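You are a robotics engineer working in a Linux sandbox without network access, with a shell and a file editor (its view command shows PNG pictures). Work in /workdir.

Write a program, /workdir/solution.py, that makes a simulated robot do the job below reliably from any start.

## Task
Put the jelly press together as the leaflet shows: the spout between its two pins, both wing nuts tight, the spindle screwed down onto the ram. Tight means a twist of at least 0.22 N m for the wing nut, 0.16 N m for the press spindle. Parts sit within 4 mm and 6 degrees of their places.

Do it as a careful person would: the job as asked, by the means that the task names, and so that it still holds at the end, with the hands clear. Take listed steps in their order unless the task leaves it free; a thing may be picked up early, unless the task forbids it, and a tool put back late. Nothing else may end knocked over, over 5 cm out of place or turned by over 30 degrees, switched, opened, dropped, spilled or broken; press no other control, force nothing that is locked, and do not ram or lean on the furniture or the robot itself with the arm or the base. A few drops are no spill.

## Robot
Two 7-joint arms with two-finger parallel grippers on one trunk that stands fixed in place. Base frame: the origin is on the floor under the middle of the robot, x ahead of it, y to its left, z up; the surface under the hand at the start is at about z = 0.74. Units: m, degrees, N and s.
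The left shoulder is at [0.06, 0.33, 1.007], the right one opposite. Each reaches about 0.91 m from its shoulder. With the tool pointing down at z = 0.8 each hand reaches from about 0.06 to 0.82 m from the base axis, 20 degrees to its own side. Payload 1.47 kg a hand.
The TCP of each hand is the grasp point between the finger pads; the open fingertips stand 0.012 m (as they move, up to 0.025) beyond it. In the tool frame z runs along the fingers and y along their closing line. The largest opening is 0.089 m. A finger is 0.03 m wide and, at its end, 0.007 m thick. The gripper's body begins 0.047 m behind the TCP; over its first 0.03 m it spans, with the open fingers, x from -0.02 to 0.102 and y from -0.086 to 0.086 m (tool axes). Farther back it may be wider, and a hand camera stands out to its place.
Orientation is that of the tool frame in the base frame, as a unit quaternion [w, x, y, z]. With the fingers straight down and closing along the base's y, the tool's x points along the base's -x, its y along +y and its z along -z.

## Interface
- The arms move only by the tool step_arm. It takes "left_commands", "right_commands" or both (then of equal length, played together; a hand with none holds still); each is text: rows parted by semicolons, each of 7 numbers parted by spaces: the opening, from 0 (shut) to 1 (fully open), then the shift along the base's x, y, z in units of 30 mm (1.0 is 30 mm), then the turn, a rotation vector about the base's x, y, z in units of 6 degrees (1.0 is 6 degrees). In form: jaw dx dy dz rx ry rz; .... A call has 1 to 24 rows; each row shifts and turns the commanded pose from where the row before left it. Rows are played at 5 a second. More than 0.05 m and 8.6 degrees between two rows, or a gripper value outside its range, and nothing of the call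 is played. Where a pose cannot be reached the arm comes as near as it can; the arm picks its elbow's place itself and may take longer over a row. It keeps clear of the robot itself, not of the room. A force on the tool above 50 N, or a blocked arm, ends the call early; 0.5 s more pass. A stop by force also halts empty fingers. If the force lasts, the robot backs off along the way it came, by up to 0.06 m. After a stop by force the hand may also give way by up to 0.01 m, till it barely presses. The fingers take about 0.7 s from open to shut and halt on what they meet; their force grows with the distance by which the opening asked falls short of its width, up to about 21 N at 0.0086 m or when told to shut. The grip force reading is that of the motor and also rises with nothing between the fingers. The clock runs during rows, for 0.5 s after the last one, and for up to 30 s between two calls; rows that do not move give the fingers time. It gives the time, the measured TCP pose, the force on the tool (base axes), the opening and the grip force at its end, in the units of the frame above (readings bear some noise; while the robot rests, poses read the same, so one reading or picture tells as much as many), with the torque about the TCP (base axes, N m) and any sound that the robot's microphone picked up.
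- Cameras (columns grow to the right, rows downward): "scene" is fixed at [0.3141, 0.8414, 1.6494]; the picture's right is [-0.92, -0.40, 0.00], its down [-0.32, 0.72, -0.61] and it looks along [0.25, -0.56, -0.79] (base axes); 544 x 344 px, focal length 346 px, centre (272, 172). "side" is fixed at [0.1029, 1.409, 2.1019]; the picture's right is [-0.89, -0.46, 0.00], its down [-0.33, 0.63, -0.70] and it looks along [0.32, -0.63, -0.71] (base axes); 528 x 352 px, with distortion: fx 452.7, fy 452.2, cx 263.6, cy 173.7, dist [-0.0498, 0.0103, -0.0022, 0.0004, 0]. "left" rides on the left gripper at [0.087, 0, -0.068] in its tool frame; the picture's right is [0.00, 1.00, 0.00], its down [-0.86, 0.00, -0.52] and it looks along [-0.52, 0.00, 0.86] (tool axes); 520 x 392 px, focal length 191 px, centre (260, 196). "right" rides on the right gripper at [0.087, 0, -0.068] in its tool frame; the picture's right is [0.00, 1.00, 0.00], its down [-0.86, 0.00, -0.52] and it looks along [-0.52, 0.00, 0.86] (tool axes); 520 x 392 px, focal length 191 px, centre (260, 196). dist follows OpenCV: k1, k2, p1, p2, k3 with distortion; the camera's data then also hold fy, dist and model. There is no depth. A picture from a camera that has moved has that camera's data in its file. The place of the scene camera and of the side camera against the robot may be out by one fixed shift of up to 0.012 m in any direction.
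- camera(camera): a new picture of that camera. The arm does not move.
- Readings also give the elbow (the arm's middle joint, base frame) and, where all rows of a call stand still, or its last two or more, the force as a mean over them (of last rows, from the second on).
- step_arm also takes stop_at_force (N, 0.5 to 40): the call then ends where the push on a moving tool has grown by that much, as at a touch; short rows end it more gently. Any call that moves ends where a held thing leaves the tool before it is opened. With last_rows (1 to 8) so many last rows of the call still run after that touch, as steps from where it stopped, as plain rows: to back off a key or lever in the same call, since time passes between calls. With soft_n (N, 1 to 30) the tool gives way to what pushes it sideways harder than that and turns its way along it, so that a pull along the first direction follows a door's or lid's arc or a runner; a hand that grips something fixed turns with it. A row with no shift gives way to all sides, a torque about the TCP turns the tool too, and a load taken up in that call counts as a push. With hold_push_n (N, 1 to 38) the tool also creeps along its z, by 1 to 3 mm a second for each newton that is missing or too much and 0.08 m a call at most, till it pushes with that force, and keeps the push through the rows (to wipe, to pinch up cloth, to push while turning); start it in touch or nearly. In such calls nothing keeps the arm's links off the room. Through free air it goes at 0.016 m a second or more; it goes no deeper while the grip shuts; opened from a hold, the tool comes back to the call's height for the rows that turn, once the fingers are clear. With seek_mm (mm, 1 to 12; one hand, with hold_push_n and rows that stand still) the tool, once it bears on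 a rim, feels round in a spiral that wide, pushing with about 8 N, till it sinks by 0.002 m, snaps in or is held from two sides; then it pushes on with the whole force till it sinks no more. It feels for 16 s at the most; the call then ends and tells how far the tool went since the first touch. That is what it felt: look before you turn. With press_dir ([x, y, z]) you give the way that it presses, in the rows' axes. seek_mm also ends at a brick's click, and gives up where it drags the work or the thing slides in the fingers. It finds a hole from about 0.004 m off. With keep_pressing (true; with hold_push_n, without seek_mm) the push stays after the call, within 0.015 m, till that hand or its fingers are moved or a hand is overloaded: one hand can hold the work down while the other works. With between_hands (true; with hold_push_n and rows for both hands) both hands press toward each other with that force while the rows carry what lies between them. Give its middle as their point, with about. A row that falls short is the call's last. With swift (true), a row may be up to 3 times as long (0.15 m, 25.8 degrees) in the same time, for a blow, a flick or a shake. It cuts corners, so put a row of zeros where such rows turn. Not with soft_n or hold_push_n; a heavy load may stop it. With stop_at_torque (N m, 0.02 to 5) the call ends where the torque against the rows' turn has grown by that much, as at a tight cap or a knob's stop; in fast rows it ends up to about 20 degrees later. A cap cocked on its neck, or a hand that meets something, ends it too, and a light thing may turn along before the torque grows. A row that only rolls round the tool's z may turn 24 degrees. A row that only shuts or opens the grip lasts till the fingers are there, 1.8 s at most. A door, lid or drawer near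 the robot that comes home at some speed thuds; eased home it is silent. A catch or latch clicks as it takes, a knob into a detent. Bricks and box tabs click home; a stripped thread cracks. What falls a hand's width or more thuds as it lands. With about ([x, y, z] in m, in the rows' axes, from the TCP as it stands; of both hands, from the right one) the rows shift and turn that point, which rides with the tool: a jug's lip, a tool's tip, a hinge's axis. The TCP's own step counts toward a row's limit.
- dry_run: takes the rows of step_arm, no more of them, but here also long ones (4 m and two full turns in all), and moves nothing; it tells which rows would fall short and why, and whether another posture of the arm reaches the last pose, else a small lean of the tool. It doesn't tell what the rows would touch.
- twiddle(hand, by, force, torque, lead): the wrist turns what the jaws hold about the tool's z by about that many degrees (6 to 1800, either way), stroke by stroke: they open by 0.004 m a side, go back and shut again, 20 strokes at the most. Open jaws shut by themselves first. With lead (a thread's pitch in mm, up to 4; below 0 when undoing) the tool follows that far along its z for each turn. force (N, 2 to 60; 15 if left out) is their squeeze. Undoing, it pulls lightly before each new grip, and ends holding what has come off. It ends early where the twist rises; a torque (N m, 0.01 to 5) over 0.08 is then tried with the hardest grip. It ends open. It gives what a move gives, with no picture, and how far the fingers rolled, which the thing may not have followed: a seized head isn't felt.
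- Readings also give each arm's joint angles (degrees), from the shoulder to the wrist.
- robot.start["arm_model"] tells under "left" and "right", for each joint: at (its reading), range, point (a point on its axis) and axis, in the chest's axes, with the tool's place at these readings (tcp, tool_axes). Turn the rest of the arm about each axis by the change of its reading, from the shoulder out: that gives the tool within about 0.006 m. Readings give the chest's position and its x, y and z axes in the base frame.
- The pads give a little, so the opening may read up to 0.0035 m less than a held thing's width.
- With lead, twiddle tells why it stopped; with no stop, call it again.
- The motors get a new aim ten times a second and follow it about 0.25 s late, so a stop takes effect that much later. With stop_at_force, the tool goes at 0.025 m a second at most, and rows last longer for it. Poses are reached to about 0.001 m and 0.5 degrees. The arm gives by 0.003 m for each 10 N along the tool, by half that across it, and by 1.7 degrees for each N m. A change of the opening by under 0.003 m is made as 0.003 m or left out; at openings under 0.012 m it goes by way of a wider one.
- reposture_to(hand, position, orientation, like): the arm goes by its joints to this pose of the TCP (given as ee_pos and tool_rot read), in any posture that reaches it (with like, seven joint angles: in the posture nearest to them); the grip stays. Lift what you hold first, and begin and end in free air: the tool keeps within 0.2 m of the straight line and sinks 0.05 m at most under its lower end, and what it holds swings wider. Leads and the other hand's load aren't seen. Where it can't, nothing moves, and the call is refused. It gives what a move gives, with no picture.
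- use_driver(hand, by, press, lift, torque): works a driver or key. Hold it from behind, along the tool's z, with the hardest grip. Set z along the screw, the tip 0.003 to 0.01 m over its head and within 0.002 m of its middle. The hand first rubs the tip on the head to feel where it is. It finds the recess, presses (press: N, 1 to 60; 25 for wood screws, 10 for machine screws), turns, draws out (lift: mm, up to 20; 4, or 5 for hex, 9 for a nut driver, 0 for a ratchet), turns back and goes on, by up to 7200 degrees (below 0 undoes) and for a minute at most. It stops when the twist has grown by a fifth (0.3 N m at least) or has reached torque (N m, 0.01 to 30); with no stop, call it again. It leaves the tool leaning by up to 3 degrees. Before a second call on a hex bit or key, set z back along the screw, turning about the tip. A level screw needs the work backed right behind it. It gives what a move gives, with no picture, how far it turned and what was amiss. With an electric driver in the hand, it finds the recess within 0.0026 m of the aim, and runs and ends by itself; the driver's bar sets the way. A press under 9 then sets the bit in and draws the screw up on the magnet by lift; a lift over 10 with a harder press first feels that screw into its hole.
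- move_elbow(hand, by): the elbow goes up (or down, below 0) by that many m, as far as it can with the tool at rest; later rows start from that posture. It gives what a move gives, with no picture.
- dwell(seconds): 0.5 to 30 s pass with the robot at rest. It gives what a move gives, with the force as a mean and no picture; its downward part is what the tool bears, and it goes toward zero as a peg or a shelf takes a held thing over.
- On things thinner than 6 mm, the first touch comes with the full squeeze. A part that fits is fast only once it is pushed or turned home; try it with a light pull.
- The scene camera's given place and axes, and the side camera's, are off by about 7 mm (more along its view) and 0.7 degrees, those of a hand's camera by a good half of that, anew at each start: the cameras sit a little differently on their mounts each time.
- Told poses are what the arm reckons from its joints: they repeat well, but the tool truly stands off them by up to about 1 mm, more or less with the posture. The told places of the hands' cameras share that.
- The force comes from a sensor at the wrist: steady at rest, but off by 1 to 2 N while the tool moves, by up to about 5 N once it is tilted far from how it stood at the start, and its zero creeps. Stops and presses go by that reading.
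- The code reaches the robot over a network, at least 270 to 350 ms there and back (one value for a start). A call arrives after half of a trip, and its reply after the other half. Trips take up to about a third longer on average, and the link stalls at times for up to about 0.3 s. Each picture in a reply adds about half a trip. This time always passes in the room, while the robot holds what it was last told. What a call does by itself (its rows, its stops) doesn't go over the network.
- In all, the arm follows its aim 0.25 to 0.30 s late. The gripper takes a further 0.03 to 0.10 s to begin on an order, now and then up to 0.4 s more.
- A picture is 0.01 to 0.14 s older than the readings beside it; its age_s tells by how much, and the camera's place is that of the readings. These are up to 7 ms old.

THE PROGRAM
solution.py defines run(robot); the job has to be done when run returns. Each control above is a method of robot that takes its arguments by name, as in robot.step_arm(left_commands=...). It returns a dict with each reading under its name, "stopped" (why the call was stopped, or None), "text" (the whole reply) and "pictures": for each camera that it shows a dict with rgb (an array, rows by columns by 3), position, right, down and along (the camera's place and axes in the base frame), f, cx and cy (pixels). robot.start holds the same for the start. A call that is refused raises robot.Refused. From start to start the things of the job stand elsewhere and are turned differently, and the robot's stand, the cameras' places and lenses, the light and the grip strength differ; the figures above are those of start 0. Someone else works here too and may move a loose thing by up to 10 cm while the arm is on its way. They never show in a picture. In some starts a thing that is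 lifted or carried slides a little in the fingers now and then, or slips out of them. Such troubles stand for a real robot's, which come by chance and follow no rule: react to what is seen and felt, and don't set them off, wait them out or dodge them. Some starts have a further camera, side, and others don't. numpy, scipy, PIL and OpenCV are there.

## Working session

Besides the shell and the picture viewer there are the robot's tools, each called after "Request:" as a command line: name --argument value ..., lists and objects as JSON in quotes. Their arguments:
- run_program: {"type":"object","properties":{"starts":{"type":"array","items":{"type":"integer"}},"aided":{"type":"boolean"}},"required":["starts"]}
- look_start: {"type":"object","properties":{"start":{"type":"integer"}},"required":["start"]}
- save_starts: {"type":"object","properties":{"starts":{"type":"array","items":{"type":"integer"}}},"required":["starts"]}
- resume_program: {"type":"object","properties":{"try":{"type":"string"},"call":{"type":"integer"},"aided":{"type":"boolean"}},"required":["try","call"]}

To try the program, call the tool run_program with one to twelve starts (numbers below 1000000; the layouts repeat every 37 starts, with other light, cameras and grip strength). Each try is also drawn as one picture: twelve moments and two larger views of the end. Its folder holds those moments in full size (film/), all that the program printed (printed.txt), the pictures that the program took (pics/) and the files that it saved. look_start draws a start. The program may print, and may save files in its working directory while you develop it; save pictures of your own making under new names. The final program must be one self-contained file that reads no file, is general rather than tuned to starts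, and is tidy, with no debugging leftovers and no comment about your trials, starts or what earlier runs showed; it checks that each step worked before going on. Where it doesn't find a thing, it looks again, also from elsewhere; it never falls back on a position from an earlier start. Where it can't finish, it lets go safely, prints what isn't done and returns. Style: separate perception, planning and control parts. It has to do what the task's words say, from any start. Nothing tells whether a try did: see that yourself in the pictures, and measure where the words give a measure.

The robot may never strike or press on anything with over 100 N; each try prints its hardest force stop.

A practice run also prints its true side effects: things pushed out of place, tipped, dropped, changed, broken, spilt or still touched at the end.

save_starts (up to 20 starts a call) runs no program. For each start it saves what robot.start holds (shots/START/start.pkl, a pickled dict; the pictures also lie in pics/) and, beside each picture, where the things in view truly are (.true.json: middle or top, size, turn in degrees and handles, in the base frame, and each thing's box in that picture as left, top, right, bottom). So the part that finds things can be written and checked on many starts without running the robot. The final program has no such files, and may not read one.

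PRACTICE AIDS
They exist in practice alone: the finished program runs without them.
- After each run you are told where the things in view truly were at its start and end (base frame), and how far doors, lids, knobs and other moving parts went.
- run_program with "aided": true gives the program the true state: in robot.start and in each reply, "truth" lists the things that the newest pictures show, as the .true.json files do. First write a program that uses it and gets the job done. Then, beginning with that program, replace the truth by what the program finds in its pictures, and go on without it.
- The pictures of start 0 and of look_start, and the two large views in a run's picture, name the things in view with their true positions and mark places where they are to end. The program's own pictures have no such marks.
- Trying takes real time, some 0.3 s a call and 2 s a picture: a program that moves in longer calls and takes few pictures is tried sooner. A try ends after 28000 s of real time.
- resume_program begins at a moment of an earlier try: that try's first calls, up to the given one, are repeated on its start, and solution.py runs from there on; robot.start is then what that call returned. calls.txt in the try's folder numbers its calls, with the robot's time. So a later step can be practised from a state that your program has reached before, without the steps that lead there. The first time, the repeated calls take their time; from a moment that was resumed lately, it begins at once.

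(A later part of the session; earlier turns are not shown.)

```bash
cd /workdir && cat src/e_world.py src/f_route.py
```

```text
# =============================================================================================
# Perception: what is believed about the room
# =============================================================================================

LARGE = ("stand", "yoke", "ring", "rack", "board", "hoop", "pan")
SMALL = ("washer", "nut")
HOMES = {"washer": (0.026, 0, 0.016), "nut": (-0.09, 0, 0.01)}      # in the frame of the board


class World:
    """The table and the things on it."""

    def __init__(self):
        self.things, self.outline = [], None

    def every(self, kind):
        return [thing for thing in self.things if thing.kind == kind]

    def loose(self, kind):
        return [thing for thing in self.every(kind) if not thing.fitted]

    def fitted(self, kind):
        return [thing for thing in self.every(kind) if thing.fitted]

    def besides(self, *things):
        return [thing for thing in self.things if thing not in things]

    def missing(self, kind):
        return KINDS[kind].count - len(self.every(kind))

    def known(self, kind):
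        """The things that are surely no part of a kind."""
        return [thing for thing in self.things if thing.kind != "clutter"
                or (kind in SMALL and thing.shape.high[2] > TABLE + 0.05)]

    def homes(self, kind):
        """Where the board keeps the parts of a kind."""
        return [carry(board.pose, HOMES[kind]) for board in self.every("board") if kind in HOMES]

    def chart(self, views, lenses):
        """Find the table and the things in a first survey, and calibrate the lenses on them."""
        region = grown(self.outline, 0.02)
        for lens in lenses:
            aim_lens([view for view in views if view.lens is lens])
        self.find(LARGE, views, region, leniency=0.7)
        fit(self.things, [FLAT] * len(self.things), views, (), (4, 3, 3, 2, 2, 1.4), lenses)
        self.things = [thing for thing in self.things
                       if polish(thing, views, self.things) > KINDS[thing.kind].least]
        for kinds in (LARGE, ("stave", "ram", "spindle")):
            self.find(kinds, views, region)
            fit(self.things, [freedom(thing) for thing in self.things], views, (),
                (2, 2, 1.4, 1.4, 1, 1), lenses)
        self.things += find_clutter(views, self.things, self.outline)
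        for board in self.every("board"):
            self.find(("washer",), views, grown(board.cloud[:, :2], 0.01))

    def find(self, kinds, views, region, hints=(), leniency=1.0):
        """Search a region for the missing things of some kinds, for as long as more are found."""
        for kind in kinds:
            while self.missing(kind):
                poses = [hint.pose for hint in hints if hint.kind == kind]
                found = search(kind, views, self.known(kind), region, self.missing(kind), poses,
                               kind not in LARGE or bool(poses))
                note("found", kind, [(round(v, 2), t.middle.round(3), round(tilt_of(t.pose) / DEG)) for t, v in found[:self.missing(kind) + 1]])
                found = [thing for thing, value in found if value > leniency * KINDS[kind].least]
                if not found:
                    break
                self.things += found[:self.missing(kind)]

    def take_stock(self, views, region, kinds, doubted=()):
        """From new pictures, forget what has left a region and look there for what is missing."""
        kinds = [kind for kind in KINDS if kind in kinds or kind not in SMALL]
        gone = [thing for thing in doubted if not thing.fitted]
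        self.things = self.besides(*gone)
        if len(gone) < len(doubted):
            self.refit_press(views)
        for thing in list(self.things):
            if not thing.fitted and depth_inside(region, thing.middle) > 0 and (
                    thing.shape.radius < 0.1 if thing.kind == "clutter"
                    else thing.kind in kinds and not self.still_there(thing, views)):
                note("gone", thing.kind, thing.middle)
                self.things.remove(thing)
                gone.append(thing)
        self.find(kinds, views, region, gone)
        self.things += find_clutter(views, self.things, self.outline, region)

    def still_there(self, thing, views):
        """Refit a loose thing to new pictures; deny it only if they show its place without it."""
        views, others = best_views(views, thing.middle, 6), self.besides(thing)
        trial = thing.moved(thing.pose)
        value = polish(trial, views, others)
        note("   recheck", thing.kind, round(merit(thing, views, others), 2), round(value, 2), (trial.middle - thing.middle) / MM)
        if value < 0.8 * KINDS[thing.kind].least:
            return not self.in_sight(thing, views)
        if value > merit(thing, views, others) + 0.03:
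            thing.pose = trial.pose
        return True

    def refit_press(self, views):
        """Refit the stand, with all that is fitted on it, to new pictures."""
        (stand,) = self.every("stand")
        views, others = best_views(views, stand.middle, 6), self.besides(stand)
        starts = [stand.moved(shift(*step) @ stand.pose) for step in [0 * Z, *circle(0.012, 6)]]
        trial, value = best_fit(starts, views, others, FLAT)
        note("   press", round(merit(stand, views, others), 2), round(value, 2), (trial.middle - stand.middle) / MM)
        if value > merit(stand, views, others) + 0.04:
            self.move_press(trial.pose @ inverse(stand.pose))

    def face_stand(self, stand, views):
        """Turn the stand the way round that its pins show; tell whether they show it clearly."""
        self.refit_press(views)
        ways = [stand.moved(stand.pose @ turn(Z * angle)) for angle in (0, np.pi)]
        marks = [pin_marks(way, views, self.besides(stand)) for way in ways]
        note("PINS", np.array(marks))
        stand.pose = ways[np.argmax(marks)].pose
        return np.ptp(marks) > 0.15

    def at_basket(self, thing):
        """Whether a thing is in line with the fitted ring."""
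        return any(norm((thing.middle - ring.middle)[:2]) < 0.03 for ring in self.fitted("ring"))

    def refit_hoop(self, hoop, views):
        """Refit the hoop round the staves, which hide much of it; tell whether it is there."""
        (ring,), others = self.every("ring"), self.besides(hoop)
        tilts = [0 * Z] + [tilt * DEG * heading(k * NINTH) for tilt in (7, 15) for k in range(9)]
        rivals = [hoop.moved(raised(ring.pose, height) @ turn(tilt))
                  for height in np.arange(25.5, 100, 8) * MM for tilt in tilts]
        rivals.sort(key=lambda rival: merit(rival, views, others))
        best, value = best_fit(rivals[-8:], views, others, LOOSE / 2)
        note("   hoop", value, carry(inverse(ring.pose), origin(best.pose)) / MM, tilt_of(best.pose) / DEG)
        hoop.pose = best.pose
        return value > 0.5 * KINDS["hoop"].least

    def move_press(self, motion):
        for thing in self.things:
            if thing.fitted or thing.kind == "stand":
                thing.pose = motion @ thing.pose

    def in_sight(self, thing, views):
        """Whether the pictures would show enough of a thing to tell that it is there."""
        return exposure(thing, views, self.things) > 0.55

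    def refit(self, thing, view, spread, starts):
        """The best fit to one picture that is found from some poses, and its merit."""
        others, fits = self.besides(thing), []
        widest = np.clip(3 * MM * view.focal / norm(view.eye - thing.middle), 2.5, 6)
        for start in starts:
            trial, value = thing.moved(start), -1
            for _ in range(4):
                rival = trial.moved(trial.pose)
                fit([rival], [spread], [view], others, [*np.geomspace(widest, 1, 6), 1])
                gain = merit(rival, [view], others) - value
                if gain < 0.02:
                    break
                trial, value = rival, value + gain
            fits.append((trial.pose, value))
        return max(fits, key=lambda pair: pair[1])

    def confirm(self, thing, view, spread=FLAT + UPWARD, leniency=0.6):
        """Refit a thing to a new picture, if that bears it out; far only on clear evidence."""
        others = self.besides(thing)
        steady = thing.moved(thing.pose)
        fit([steady], [spread * 0.025], [view], others, (1.4, 1.4, 1, 1))
        pose, value = steady.pose, merit(steady, [view], others)
        far, more = self.refit(thing, view, spread, [thing.pose])
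        note("confirm", thing.kind, round(value, 2), (steady.middle - thing.middle) / MM, round(more, 2), (thing.moved(far).middle - thing.middle) / MM, turn_vector(far @ inverse(thing.pose)) / DEG)
        if more > value + 0.04:
            pose, value = far, more
        if value < leniency * KINDS[thing.kind].least:
            return not self.in_sight(thing, [view])
        thing.pose = pose
        return True

    def studs(self):
        (stand,) = self.every("stand")
        return carry(stand.pose, [X * POST, -X * POST]) * (1, 1, 0) + (TABLE + STUD_TOP) * Z

    def sight_studs(self, views, reach):
        """Refit the press by the tops of its studs, as far as close pictures show them."""
        pairs = []
        for top in self.studs():
            spots = [find_disc(view, top, 3 * MM, reach) for view in views
                     if norm(view.eye - top) < 0.2
                     and view.shows(top + circle(3.5 * MM), self.things).all()]
            if spots:
                note("stud", *[((spot - top) / MM)[:2].round(1) for spot in spots])
                pairs.append((top, np.median(spots, 0)))
        if pairs:
            believed, seen = (place(*tops.mean(0), azimuth(tops[0] - tops[-1]))
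                              for tops in np.swapaxes(pairs, 0, 1))
            self.move_press(seen @ inverse(believed))

    def check_in_hand(self, thing, view):
        """Refit a held thing; far only if the picture clearly shows that it has slid."""
        others, play = self.besides(thing), play_in_hand(thing, view.tool)

        def support(trial):
            return edge_support(trial, [view], others)[0]

        def swung(start, way, amounts):
            return [start.moved(twisted(start.pose, amount * way, start.middle)) for amount in amounts]

        skews = np.arange(-9, 10) if thing.kind == "hoop" else [0]
        sags = np.arange(-3 if thing.kind == "spindle" else -1, 3.1, 0.5)
        skewed = max(swung(thing, play[:, 5], skews), key=support)
        trials = [trial for dropped in swung(skewed, -play[:, 0], np.arange(-2, 15, 1.5))
                  for trial in swung(dropped, play[:, 1], sags if norm(play[3:, 1]) > 0.5 * DEG else [0])]
        steady, trials = thing.moved(thing.pose), sorted(trials, key=support)[-3:]
        fit([steady], [play * 0.3], [view], others, (2, 1.4, 1, 1))
        for trial in trials:
            fit([trial], [play], [view], others, (4, 2.8, 2, 1.4, 1, 1))
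        slid = max(trials, key=support)
        best = slid if support(slid) > support(steady) + 0.04 else steady
        note("inhand", thing.kind, round(support(steady), 2), round(support(slid), 2), ((best.middle - thing.middle) @ view.tool[:3, :3] / MM).round(1), (turn_vector(best.pose @ inverse(thing.pose)) @ view.tool[:3, :3] / DEG).round(1), "MOVED" * int(apart(best.pose, thing.pose)[0] > 1.5 * MM))
        thing.pose = best.pose


# =============================================================================================
# Planning: reach, clearance and routes
# =============================================================================================

LONGEST_ARM = 0.642       # from shoulder to wrist, with the elbow still a little bent
FLANGE = 0.247            # from the TCP back to the level of the wrist joint
WRIST_OFFSET = 0.076      # from the tool's axis to the wrist joint
ROW_SHIFT, ROW_TURN = 0.035, 8 * DEG
OVER_LOOSE_THINGS = TABLE + 0.115
BERTH = 0.02              # clearance kept while crossing the table

Load = namedtuple("Load", "shape pose")               # a held part; its pose is in the tool's frame
Route = namedtuple("Route", "across down joints")


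class Chain:
    """The joints of one arm."""

    def __init__(self, model, chest):
        self.zero, self.limits = np.radians(model["at"]), np.radians(model["range"])
        self.points = carry(chest, model["point"])
        self.axes = unit(np.array(model["axis"]) @ chest[:3, :3].T)
        self.shoulder = self.points[0]
        self.tool = chest @ shift(*model["tcp"])
        self.tool[:3, :3] = chest[:3, :3] @ np.array(model["tool_axes"]).T
        quarter, half = (np.array([turned_about(p, a * angle)
                                   for p, a in zip(self.points, self.axes)])
                         for angle in (np.pi / 2, np.pi))
        self.fixed = (np.eye(4) + half) / 2
        self.cosine, self.sine = np.eye(4) - self.fixed, quarter - self.fixed

    def forward(self, joints):
        """The tool's pose, and a point and the direction of each joint's axis."""
        angles = (joints - self.zero)[:, None, None]
        frames = np.array(list(itertools.accumulate(
            self.fixed + np.cos(angles) * self.cosine + np.sin(angles) * self.sine, np.matmul)))
        points, axes = (np.einsum("nij,nj->ni", frames[:, :3, :3], v)
                        for v in (self.points, self.axes))
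        return frames[-1] @ self.tool, points + frames[:, :3, 3], axes

    def solve(self, joints, tool, moving=np.ones(7), rounds=12):
        """The joints that the least motion leads to for this pose, or None."""
        for _ in range(rounds):
            now, points, axes = self.forward(joints)
            error = np.r_[origin(tool) - origin(now), turn_vector(tool @ inverse(now))]
            if norm(error) < 1e-3:
                inside = np.all(np.abs(joints - self.limits.mean(1))
                                < np.ptp(self.limits, axis=1) / 2 - 3 * DEG)
                return joints if inside else None
            slopes = np.hstack([np.cross(axes, origin(now) - points), axes]) * moving[:, None]
            step = slopes @ np.linalg.solve(slopes.T @ slopes + 1e-4 * np.eye(6), error)
            joints = joints + step * min(1, 0.3 / np.abs(step).max())
        return None

    def elbow_up(self, tool):
        """The joints for a pose with the upper arm not rolled, or None."""
        guess = np.radians([0, 10, 0, 100, 0, 90, 0])
        guess[0] = azimuth(origin(tool) - self.shoulder) * self.axes[0, 2]
        return self.solve(guess, tool, np.arange(7) != 2, 40)

    def stretch(self, tools):
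        """About how far the wrist stands from the shoulder at each pose."""
        axis = tools[..., :3, 2]
        back = self.shoulder - tools[..., :3, 3] + FLANGE * axis
        along = np.sum(back * axis, -1)
        return np.hypot(along, norm(back - along[..., None] * axis) - WRIST_OFFSET)

    def wrist_angle(self, tools):
        """About how far the last joint is turned from the middle of its range at each pose."""
        side, axis = tools[..., :3, 0], tools[..., :3, 2]
        level = side + (axis - Z) * side[..., 2:] / (1.0001 - axis[..., 2:])
        out = tools[..., :3, 3] - self.shoulder
        return wrap(np.arctan2(level[..., 1], level[..., 0]) - np.arctan2(out[..., 1], out[..., 0]))

    def effort(self, tools):
        """How awkward each pose is for the arm; infinite if it is out of reach."""
        lean, stretch, wrist = lean_of(tools), self.stretch(tools), abs(self.wrist_angle(tools))
        cost = lean + 10 * np.maximum(stretch - 0.61, 0) + np.maximum(wrist - 125 * DEG, 0)
        return np.where((lean < 58 * DEG) & (stretch < LONGEST_ARM) & (wrist < 155 * DEG),
                        cost, np.inf)

    def pulled_in(self, tool):
        """The pose, drawn level toward the shoulder till it is within reach."""
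        inward = unit((self.shoulder - origin(tool)) * (1, 1, 0))
        for _ in range(20):
            excess = self.stretch(tool) - LONGEST_ARM
            if excess < 0.1 * MM:
                break
            tool = shift(*inward * excess) @ tool
        return tool

    def balls(self, joints):
        """Middles of balls that cover the links; the first ones cover the column."""
        tool, points, axes = self.forward(joints)
        bones = [self.shoulder - 0.26 * Z, *points[[0, 2, 3, 4]],
                 origin(tool) - FLANGE * tool[:3, 2]]
        bulge = points[4] + 0.04 * np.sign(self.shoulder[1]) * axes[5]
        housing = [bulge, bulge + 0.05 * unit(points[3] - points[4])]
        return np.vstack([np.linspace(a, b, n) for a, b, n in
                          zip(bones, bones[1:], (7, 7, 2, 9, 3))] + housing)


class Room:
    """What a moving hand must keep clear of: points on things, and balls on the robot."""

    LINK = 0.06

    def __init__(self, points, robot_balls=()):
        self.points = np.reshape(points, (-1, 3))
        self.balls = np.reshape(robot_balls, (-1, 3))
        self.tree = cKDTree(self.points)

    def gap(self, shape, pose, enough=BERTH):
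        """The clearance of a body from the things, the table aside."""
        near = self.tree.query_ball_point(carry(pose, shape.middle), shape.radius + enough,
                                          return_sorted=False)
        gap = shape.gap(carry(inverse(pose), self.points[near]), enough)
        return min(gap, shape.gap(carry(inverse(pose), self.balls), enough + self.LINK) - self.LINK)

    def hand_gap(self, tool, opening, load=None, enough=BERTH):
        gap = self.gap(gripper(opening), tool, enough)
        return min(gap, self.gap(load.shape, tool @ load.pose, enough)) if load else gap

    def links_clear(self, balls):
        """Whether an arm's moving links are clear of the table, the things and the robot."""
        balls = balls[14:]
        others = norm(balls[:, None] - self.balls[7:]).min(initial=1) - 2 * self.LINK
        things = self.tree.query(balls, distance_upper_bound=0.1)[0].min() - self.LINK
        return min(others, things, balls[:, 2].min() - self.LINK - TABLE) > 0.005


def lowest(tool, opening, load=None):
    """The height of the lowest point of a hand and what it holds."""
    low = carry(tool, gripper(opening).corners)[:, 2].min()
    return min(low, carry(tool @ load.pose, load.shape.corners)[:, 2].min()) if load else low


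def glide(start, end, spin=None, when=(0, 1), step=ROW_SHIFT):
    """Tool poses along a line, turning by spin about the vertical over a part of the way."""
    (yaw, lean), (last_yaw, last_lean) = yaw_and_lean(start), yaw_and_lean(end)
    spin = wrap(last_yaw - yaw) if spin is None else spin
    moves = norm(origin(end) - origin(start)) / step
    turns = 1.05 * np.hypot(spin, norm(last_lean - lean)) / ROW_TURN
    knots = np.unique([0, *when, 1])
    poses = []
    for a, b in zip(knots, knots[1:]):
        count = max(moves * (b - a), turns if a == when[0] else 0, 1e-6)
        for t in np.linspace(a, b, int(np.ceil(count)) + 1)[1:]:
            share = np.interp(t, when, (0, 1))
            poses.append(tool_pose(origin(start) + t * (origin(end) - origin(start)),
                                   yaw + share * spin, lean + share * (last_lean - lean)))
    return poses


def follow(chain, joints, poses, room):
    """The joints at the end of a way, or None if the arm can't go it."""
    for pose in poses:
        joints = chain.solve(joints, pose)
        if joints is None or not room.links_clear(chain.balls(joints)):
            return None
    return joints


def find_route(chain, joints, start, goal, room, opening, load=None):
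    """A route that leads up, across and down to the goal; or None."""
    def column(foot, height):
        line = glide(foot, raised(foot, height - foot[2, 3]), step=0.02)
        return [foot] + [chain.pulled_in(pose) for pose in line]

    def clear(poses, margin):
        return all(room.hand_gap(pose, opening, load, margin + MM) >= margin for pose in poses)

    margins = [min(most, room.hand_gap(end, opening, load) - slack)
               for end, most, slack in ((start, 0, 2 * MM), (goal, 3 * MM, 0.7 * MM))]
    base = max(end[2, 3] + max(0, OVER_LOOSE_THINGS - lowest(end, opening, load))
               for end in (start, goal))
    spin = wrap(yaw_and_lean(goal)[0] - yaw_and_lean(start)[0])
    for height in base + np.array([0, 0.02, 0.045, 0.07, 0.1, 0.14, 0.18, 0.23]):
        up, down = column(start, height), column(goal, height)[::-1]
        if not (clear(up, margins[0]) and clear(down, margins[1])):
            continue
        for way, when in itertools.product((spin, spin - np.copysign(2 * np.pi, spin)),
                                           ((0, 1), (0.5, 1), (0, 0.5))):
            across = [chain.pulled_in(pose) for pose in glide(up[-1], down[0], way, when)]
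            if min(lowest(pose, opening, load) for pose in across) < OVER_LOOSE_THINGS - 0.01:
                continue
            if clear(across, BERTH - MM):
                end = follow(chain, joints, up[1:] + across + down[1:], room)
                if end is not None:
                    return Route(up[1:] + across, down[1:], end)
    return None
```

```bash
cd /workdir && cat src/g_grips.py src/g_views.py
```

```text
# =============================================================================================
# Planning: grips, seats and transfers
# =============================================================================================

# Where a part can be pinched: a point between the pads, the closing line, the part's width there,
# how far below the point the fingers reach, and whether the pads meet only a small spot.
Pinch = namedtuple("Pinch", "point axis width depth price spot")
# The tool's pose in the part's frame once it holds it, and as the fingers begin to close.
Grip = namedtuple("Grip", "pose closing width price")
Take = namedtuple("Take", "hand thing grip opening")


def pinches(point, axis, width, depths, price=0.0, degrees=(0,), spot=False):
    """Pinches in some turns about the part's z, each dearer the less deep the fingers reach."""
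    return [Pinch(carry(turn(Z * angle * DEG), MM * np.array(point)),
                  carry(turn(Z * angle * DEG), axis), width * MM, depth * MM, price + 0.2 * k, spot)
            for angle in degrees for k, depth in enumerate(depths)]


LEANS = np.radians([0, 10, -10, 20, -20, 35, -35, 45, -45, 55, -55])
SIDES, ROUND_ABOUT = range(0, 360, 40), range(0, 180, 15)
PINCHES = {
    "pan": pinches((89.4, 0, 13), X, 6, [8.8], 0, range(40, 321, 20)),
    "ring": pinches((56, 0, 13), X, 24, [11, 3.5], 0, SIDES),
    "stave": [pinch for height, price in ((66, 0), (48, 0.1), (30, 0.4), (14, 0.5))
              for pinch in pinches((0, 0, height), Y, 11.8, [11, -3], price)
              + pinches((0, 0, height), X, 30.6, [5, 1, -2.7], price + 0.05)]
    + pinches((0, 0, 87), Y, 6, [8, 3], 0.2) + pinches((0, 0, 87), X, 27, [8, 3], 0.2),
    "hoop": (pinches((62.2, 0, 12), X, 4.4, [10, 3.5], 0, SIDES)
             + pinches((64.9, 0, 12), X, 7, [3], 0.3, range(20, 360, 40))),
    "ram": pinches((0, 0, 80), X, 31.2, [14, 6], 0, ROUND_ABOUT),
    "yoke": pinches((0, 0, 8), Y, 34.8, [7]),
    "washer": (pinches((0, 0, 2), X, 21.8, [4.5], 0, ROUND_ABOUT, spot=True)
               + pinches((0, 0, 2), X, 21.8, [1.3], 1.5, ROUND_ABOUT, spot=True)),
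    "nut": (pinches((0, 0, 17), Y, 3.4, [4])
            + pinches((0, 0, 18.5), X, 44.6, [5.3, 3.8], 0.3, spot=True)
            + pinches((0, 0, 11), Z, 22.2, [5, 2], 0.2) + pinches((0, 0, 6), Z, 12.2, [-2.5], 0.6)
            + pinches((0, 0, 9), X, 45, [2], 0.8)),
    "spindle": (pinches((0, 0, 67.3), Y, 52.5, [8], 0, (0, 60, 120))
                + pinches((0, 0, 67.3), X, 53, [12], 0.2, (0, 60, 120))
                + pinches((0, 0, 67.3), Z, 14.6, [-8], 0.2)
                + pinches((0, 0, 42), X, 11.6, [8], 0.4, range(0, 180, 30))),
}


def hides_foot(kind, tool):
    """Whether a part's top hides its foot from the camera of a tool, given in the part's frame."""
    eye, (radius, _, height) = origin(tool @ CAMERA_ON_TOOL), SHAPES[kind].high
    return norm(eye[:2]) * height < 1.6 * radius * eye[2]


def grips(kind, pose):
    """The grips on a part in a pose, from above or leaning about the closing line.

    Where that line slopes, the tool either slopes with it or stays level; then the pads turn the
    part into line, unless they meet only a spot of it.
    """
    found, back = [], inverse(pose)
    for pinch in PINCHES[kind]:
        point, axis = carry(pose, pinch.point), pose[:3, :3] @ pinch.axis
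        slope = np.arcsin(np.clip(axis[2], -1, 1))
        if abs(slope) > 55 * DEG:
            continue
        down = unit(axis[2] * axis - Z)
        aside = np.cross(axis, down)
        for lean, flip in itertools.product(LEANS[:-2] if pinch.spot else LEANS, (1, -1)):
            along, rise = np.cos(lean) * down + np.sin(lean) * aside, 0.015 * abs(np.sin(lean))
            offset = rise
            if pinch.spot:
                offset = 0.015 * np.cos(lean) - 1.2 * pinch.depth * np.tan(45 * DEG - abs(lean))
            tip = point + (pinch.depth - rise) * down + np.sign(lean) * offset * aside
            tool = shift(*tip - finger_length(pinch.width) * along)
            tool[:3, :3] = np.c_[np.cross(flip * axis, along), flip * axis, along]
            price = (pinch.price + 3 * pinch.spot * max(abs(lean) - 15 * DEG, 0)
                     + 0.5 * (kind == "spindle" and hides_foot(kind, back @ tool)))
            if abs(slope) < 27 * DEG:
                found.append(Grip(back @ tool, back @ tool, pinch.width, price))
            if 4 * DEG < abs(slope) < (20 if pinch.spot else 55) * DEG:
                level = back @ turned_about(point, aside * slope) @ tool
                held = level if pinch.spot else back @ tool
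                found.append(Grip(held, level, pinch.width, price + abs(slope)))
    return found


def tipping(kind, tool):
    """The poses, in its own frame, through which a part in a tool is tipped to be carried.

    The pan hangs with its far side down; held level, its weight would pry the fingers apart.
    """
    near = unit(origin(tool) * (1, 1, 0))
    far = near * (SHAPES[kind].corners @ near).min()
    angles = np.arange(0, 36 if kind == "pan" else 1, 5) * DEG
    return [turned_about(far, np.cross(near, Z) * angle) for angle in angles]


# How a part goes in: on what it sits, and where; its height over its seat when it may first
# touch, and when it is let go; how far it is turned so that its thread takes.
Fitting = namedtuple("Fitting", "base spots entry release twist", defaults=(0, 0))
FITTINGS = {
    "stand": Fitting("stand", [np.eye(4)], 0),
    "pan": Fitting("stand", [place(0, 0, PLATE, -90 * DEG)], 11 * MM),
    "ring": Fitting("pan", [shift(z=4 * MM)], 8 * MM),
    "stave": Fitting("ring", [turn(Z * NINTH * k) @ place(SOCKET, 0, 4 * MM, 90 * DEG)
                              for k in range(9)], 14 * MM),
    "hoop": Fitting("ring", [shift(z=81.5 * MM)], 18 * MM, 3 * MM),
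    "ram": Fitting("ring", [shift(z=18 * MM)], 81.3 * MM),
    "yoke": Fitting("stand", [shift(z=POST_TOP)], 30 * MM),
    "washer": Fitting("stand", [shift(x, 0, POST_TOP + 16 * MM) for x in (POST, -POST)],
                      14 * MM, 4 * MM),
    "nut": Fitting("washer", [shift(z=11 * MM)], 3 * MM, twist=45 * DEG),
    "spindle": Fitting("yoke", [shift(z=19 * MM)], 3 * MM, twist=45 * DEG),
}

# How a threaded part is driven home: its pitch and its travel; the height on it at which the
# fingertips work and their opening as they drive and as they go back; the angle of a stroke, and
# how much of it is play; the twist, in N m, that it is given.
Thread = namedtuple("Thread", "pitch travel height drive back stroke play twist")
THREADS = {
    "nut": Thread(1.25 * MM, 7.4 * MM, 8 * MM, 23 * MM, 55 * MM, 190 * DEG, 10 * DEG, 0.38),
    "spindle": Thread(5 * MM, 24.5 * MM, 58 * MM, 0, 60 * MM, 240 * DEG, 0, 0.3),
}


class Seat(namedtuple("Seat", "base local entry release twist", defaults=(0, 0, 0))):
    """A place for a part, in the frame of the thing that takes it, or on the table."""

    @property
    def pose(self):
        return self.base.pose @ self.local if self.base else self.local

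    def turned(self, motion):
        return self._replace(local=self.local @ motion)


def seats_for(world, kind):
    """All places for the parts of a kind."""
    base, spots, *fitting = FITTINGS[kind]
    return [Seat(thing, spot, *fitting) for thing in world.every(base) for spot in spots]


def seat_under(world, thing):
    """The seat in which a part sits, or on whose thread it runs; or None."""
    symmetry = KINDS[thing.kind].symmetry
    for seat in seats_for(world, thing.kind):
        off = inverse(seat.pose) @ thing.pose
        if seat.twist:
            off[2, 3] -= np.clip(off[2, 3], -THREADS[thing.kind].travel - 2 * MM, 0)
        turned = 0 if seat.twist or not symmetry else wrap(yaw_of(off), 2 * np.pi / symmetry)
        if norm(origin(off)) < 3.5 * MM and max(tilt_of(off), abs(turned)) < 5.5 * DEG:
            return seat
    return None


def driving_pose(chain, point, yaw):
    """The tool's pose with its fingertips round a point, leaning no more than the reach asks."""
    outward = np.cross(-Z, unit((point - chain.shoulder) * (1, 1, 0)))
    for lean in np.arange(0, 25) * DEG:
        tool = tool_pose(point + 0.008 * Z, yaw, outward * lean) @ shift(z=-0.017)
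        if chain.stretch(tool) < LONGEST_ARM - 2 * MM:
            return tool
    return None


def cheapest(options, extra):
    """Go through (least cost, option) pairs by their full cost, finding extra costs as needed."""
    waiting = []
    for count, (least, option) in enumerate(sorted(options, key=lambda pair: pair[0])):
        while waiting and waiting[0][0] <= least:
            yield heapq.heappop(waiting)[2]
        cost = least + extra(*option)
        if cost < np.inf:
            heapq.heappush(waiting, (cost, count, option))
    yield from (option for *_, option in sorted(waiting))


def crowding(gap):
    return np.inf if gap < 0.6 * MM else max(0.0, 1 - gap / (6 * MM)) ** 2


def column_gap(room, tool, opening, height=0.06):
    """The clearance of a hand that comes straight down to a pose."""
    gap = lowest(tool, opening) - TABLE + 5.3 * MM
    if gap < 5.3 * MM:
        return 0
    for lift in np.arange(0, height + MM, 0.015):
        gap = min(gap, room.gap(gripper(opening), raised(tool, lift), 6 * MM))
        if gap < 0:
            break
    return gap


def approach(room, thing, grip):
    """The opening with which to come down on a thing, and the cost of how close that is."""
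    tool, options = thing.pose @ grip.closing, []
    if (gripper(grip.width + 3 * MM).gap(carry(inverse(grip.pose), thing.shape.cloud), MM) < 0
            or room.gap(gripper(grip.width), tool, MM) < -1.5 * MM):
        return 0, np.inf
    for margin in (11 * MM, 7 * MM, 4 * MM, 2.5 * MM):
        opening = max(grip.width + 2 * margin, 0.013)
        cost = crowding(column_gap(room, tool, opening)) + 2 * crowding(margin - MM)
        cost += 9 * (column_gap(Room(thing.cloud), raised(tool, MM), opening, 0.02) < 0.6 * MM)
        options.append((cost, -opening))
        if cost == 0:
            break
    cost, opening = min(options)
    sight = np.linspace(origin(raised(tool, 0.03) @ CAMERA_ON_TOOL), thing.middle, 30)[:-4]
    hidden = room.tree.query(sight, distance_upper_bound=6 * MM)[0].min() < np.inf
    return -opening, cost + 0.3 * hidden if cost < 9 else np.inf


def parting(width):
    """The opening with which a part is let go."""
    return max(width + 7 * MM, 0.013)


def put_efforts(chain, grip, goals, seat, most_lean):
    """How awkward it is to bring a gripped part to each of some poses, fitted like a seat.

    A part is never let go with one finger under it.
    """
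    efforts = chain.effort(shift(z=seat.entry + 5 * MM) @ goals @ grip.pose)
    if seat.twist:
        efforts = np.maximum(efforts, chain.effort(goals @ turn(-Z * seat.twist) @ grip.pose))
    tools = goals @ grip.pose
    return np.where((lean_of(tools) < most_lean) & (abs(tools[:, 2, 1]) < 0.45), efforts, np.inf)


def put_crowding(room, grip, seat):
    tool = raised(seat.pose, seat.release) @ grip.pose
    return crowding(column_gap(room, tool, parting(grip.width)))


def tipping_cost(room, chain, kind, pose, grip):
    tools = [pose @ tip @ grip.pose for tip in tipping(kind, grip.pose)[1:]]
    return max((chain.effort(tool) - lean_of(tool)
                + crowding(room.gap(gripper(grip.width), tool) / 3) for tool in tools), default=0)


class Planner:
    """Chooses the hand, the grip and the place for each move of a part."""

    def __init__(self, world, chains):
        self.world, self.chains, self.failed = world, chains, []

    def distrust(self, tool, width):
        """The cost of a grip's likeness to those that have just failed."""
        likeness = [int(width == other_width) + int(apart(tool, other)[1] < 25 * DEG)
                    for other, other_width in self.failed]
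        return 0.25 * sum(likeness) if likeness.count(2) < 3 else np.inf

    def room(self, *without, balls=()):
        clouds = [thing.cloud for thing in self.world.besides(*without)]
        return Room(np.vstack([np.zeros((0, 3))] + clouds), balls)

    def next_seat(self, kind):
        """The next place for a part of a kind, in each of the turns that it may have there.

        Places at the end of the arms' reach come first, then those that are close to a post.
        """
        def urgency(seat):
            tool = tool_pose(origin(seat.pose) + 0.1 * Z, 0)
            stretch = min(chain.stretch(tool) for chain in self.chains.values())
            return max(stretch, LONGEST_ARM), abs(carry(inverse(stand.pose), origin(seat.pose))[0])

        (stand,), taken = self.world.every("stand"), self.world.fitted(kind)
        seat = max((seat for seat in seats_for(self.world, kind) if all(
            norm((origin(seat.pose) - origin(other.pose))[:2]) > 0.015 for other in taken)),
            key=urgency)
        turns = 24 if seat.twist else KINDS[kind].symmetry or 12
        return [seat.turned(turn(Z * 2 * np.pi * k / turns)) for k in range(turns)]

    def transfers(self, things, seats, most_lean, prices=0):
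        """Takes, each with a seat, by which a thing gets to one of the seats; the best first."""
        if not seats:
            return
        rooms = {thing: self.room(thing) for thing in things}
        goals, options = np.array([seat.pose for seat in seats]), []
        for thing in things:
            ways = prices + 0.3 * norm(goals[:, :3, 3] - origin(thing.pose))
            for grip, (hand, chain) in itertools.product(grips(thing.kind, thing.pose),
                                                         self.chains.items()):
                tool = thing.pose @ grip.closing
                pick = chain.effort(tool) + grip.price + self.distrust(tool, grip.width)
                if pick < np.inf:
                    costs = pick + ways + put_efforts(chain, grip, goals, seats[0], most_lean)
                    options += [(costs[i], (hand, thing, grip, seats[i]))
                                for i in np.argsort(costs)[:6] if costs[i] < np.inf]
        approaches = {}

        def extra(hand, thing, grip, seat):
            room, ends = rooms[thing], (thing.pose, raised(seat.pose, seat.entry))
            if id(grip) not in approaches:
                approaches[id(grip)] = approach(room, thing, grip)
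            if approaches[id(grip)][1] == np.inf:
                return np.inf
            return approaches[id(grip)][1] + put_crowding(room, grip, seat) + sum(
                tipping_cost(room, self.chains[hand], thing.kind, end, grip) for end in ends)

        for hand, thing, grip, seat in cheapest(options, extra):
            yield Take(hand, thing, grip, approaches[id(grip)][0]), seat

    def direct(self, things, most_lean):
        """Transfers of one of some parts straight to its seat."""
        kind = things[0].kind
        things = [thing for thing in things if kind == "spindle" or tilt_of(thing.pose) < 30 * DEG]
        return self.transfers(things, self.next_seat(kind), most_lean)

    def relays(self, thing, most_lean, chain, shunned):
        """Transfers of a part to a place on the table from which an arm can take it to its seat.

        It is tipped away from the robot if it has to be laid down. Squat parts may be set down
        tilted, as they right themselves.
        """
        rest = rests_of(thing.moved(turn(Y * 10 * DEG) @ thing.pose))[0]
        room, finals = self.room(thing), self.next_seat(thing.kind)
        goals, onward = np.array([seat.pose for seat in finals]), []
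        for grip in grips(thing.kind, rest):
            efforts = put_efforts(chain, grip, goals, finals[0], most_lean)
            costs = (efforts[i] + put_crowding(room, grip, finals[i])
                     for i in np.argsort(efforts)[:6] if efforts[i] < np.inf)
            onward.append((grip, chain, next((cost for cost in costs if cost < np.inf), np.inf)))
        places, prices = self.waiting_places(thing, rest, onward, shunned)
        steps = {"nut": 3, "ram": 2, "washer": 4}.get(thing.kind, 0) * lying(thing)
        tilts, drop = 12 * DEG * np.arange(-steps, steps + 1), 4 * MM * (thing.kind in SMALL)
        rests = [resting(thing.shape, X * tilt) @ rest for tilt in tilts]
        seats = [Seat(None, pose @ rest, drop, drop) for pose in places for rest in rests]
        return self.transfers([thing], seats, np.pi, (prices[:, None] + abs(tilts)).ravel())

    def detours(self, thing):
        """Transfers of a lying part to a place where it lies free and can be stood up."""
        seats, prices = [], []
        for rest in rests_of(thing)[1:]:
            onward = [(grip, chain, lean_of(grip.pose)) for grip in grips(thing.kind, rest)
                      if lean_of(grip.pose) < 70 * DEG for chain in self.chains.values()]
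            places, more = self.waiting_places(thing, rest, onward)
            seats += [Seat(None, pose @ rest, 8 * MM, 8 * MM) for pose in places]
            prices += list(more)
        return self.transfers([thing], seats, np.pi, np.array(prices))

    def waiting_places(self, thing, rest, onward, shunned=()):
        """Free places at which a part at rest can be taken by a grip that goes on, with costs."""
        places, prices = self.free_places(thing, rest)
        best, alone = np.full(len(places), np.inf), Thing(thing.kind, raised(rest, TABLE))
        for grip, chain, cost in onward:
            if cost < np.inf and approach(Room([]), alone, grip)[1] < np.inf:
                best = np.minimum(best, chain.effort(places @ rest @ grip.pose) + grip.price + cost)
        for pose in shunned:
            best[norm(places[:, :2, 3] - origin(pose)[:2]) < 0.1] = np.inf
        return places[best < np.inf], (prices + best)[best < np.inf]

    def free_places(self, thing, rest):
        """Poses on the table with room for a part, and the cost of how crowded each is."""
        outline = self.world.outline
        cells = grid(outline.min(0), outline.max(0), 0.025).reshape(-1, 3)
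        extent = norm(carry(rest, thing.shape.corners)[:, :2]).max()
        points = np.vstack([other.cloud for other in self.world.besides(thing)])
        gaps = cKDTree(points[:, :2]).query(cells[:, :2])[0] - extent
        edge = depth_inside(outline, cells) - extent
        reach = np.max([norm(cells - chain.shoulder) for chain in self.chains.values()], 0)
        prices = 8 * np.maximum(0.07 - gaps, 0) + 8 * np.maximum(0.07 - edge, 0)
        usable = np.flatnonzero((gaps > 0.015) & (edge > 0.02) & (reach < 1.15))
        angles = np.arange(0, 360, 20) * DEG
        places = [place(*cells[i], angle) for i in usable for angle in angles]
        return np.reshape(places, (-1, 4, 4)), np.repeat(prices[usable], len(angles))


# =============================================================================================
# Planning: where to look from
# =============================================================================================

SURVEY_HEIGHT = TABLE + 0.32


def parking(chain):
    """Where a hand waits, out of the other's way and clear of the work."""
    side = np.sign(chain.shoulder[1])
    return tool_pose((0.3, side * 0.55, SURVEY_HEIGHT + 0.02), side * 130 * DEG)


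def coverage(view, cells):
    """How well a view shows each cell from each of four sides."""
    sight = view.eye - cells
    sides = np.array([X, Y, -X, -Y])
    facing = np.maximum(unit(sight * (1, 1, 0)) @ sides.T, 0) ** 2
    sharpness = np.minimum(0.42 / norm(sight), 1.1) ** 3
    return facing * (sharpness * view.shows(cells))[:, None]


def next_views(chains, views, cells, outline, count, least_gain):
    """The hands and tool poses whose pictures would add the most to what is seen of the cells."""
    options = []
    for hand, chain in chains.items():
        for radius, bearing, facing in itertools.product(
                (0.32, 0.42, 0.52, 0.62), np.arange(-120, 121, 15) * DEG,
                np.arange(45, 316, 45) * DEG):
            point = chain.shoulder * (1, 1, 0) + radius * heading(bearing) + SURVEY_HEIGHT * Z
            own_side = point[1] * np.sign(chain.shoulder[1]) > -0.1
            if own_side and -0.06 < depth_inside(outline, point):
                tool = tool_pose(point, bearing + facing)
                options.append((hand, tool, coverage(views[0].imagined(tool), cells)))
    covered, chosen = sum(coverage(view, cells) for view in views), []
    while options and len(chosen) < count:
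        gains = [np.mean(np.exp(-2 * covered) * (1 - np.exp(-2 * more))) for *_, more in options]
        if max(gains) < least_gain:
            break
        hand, tool, more = options.pop(int(np.argmax(gains)))
        covered = covered + more
        chosen.append((hand, tool))
    return chosen


def views_round(chains, room, point, height, count):
    """Hands and tool poses that show a point from several sides, with the camera over it."""
    def clear(chain, tool):
        while room.hand_gap(chain.pulled_in(tool), WIDEST, enough=0.03) < 0.025:
            tool = raised(tool, 0.015)
        return chain.pulled_in(tool)

    chosen = []
    for yaw in np.arange(count) * 2 * np.pi / count:
        options = []
        for (hand, chain), turned in itertools.product(chains.items(), np.radians([0, 25, -25])):
            aim = point + height * Z - 0.02 * heading(yaw + turned)
            tool = clear(chain, tool_pose(aim, yaw + turned))
            if abs(chain.wrist_angle(tool)) < 150 * DEG:
                cost = norm(origin(tool) - aim) + 0.05 * abs(turned) + 0.1 * chain.stretch(tool)
                options.append((cost, hand, tool))
        chosen += [option[1:] for option in sorted(options, key=lambda option: option[0])[:1]]
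    return chosen
```

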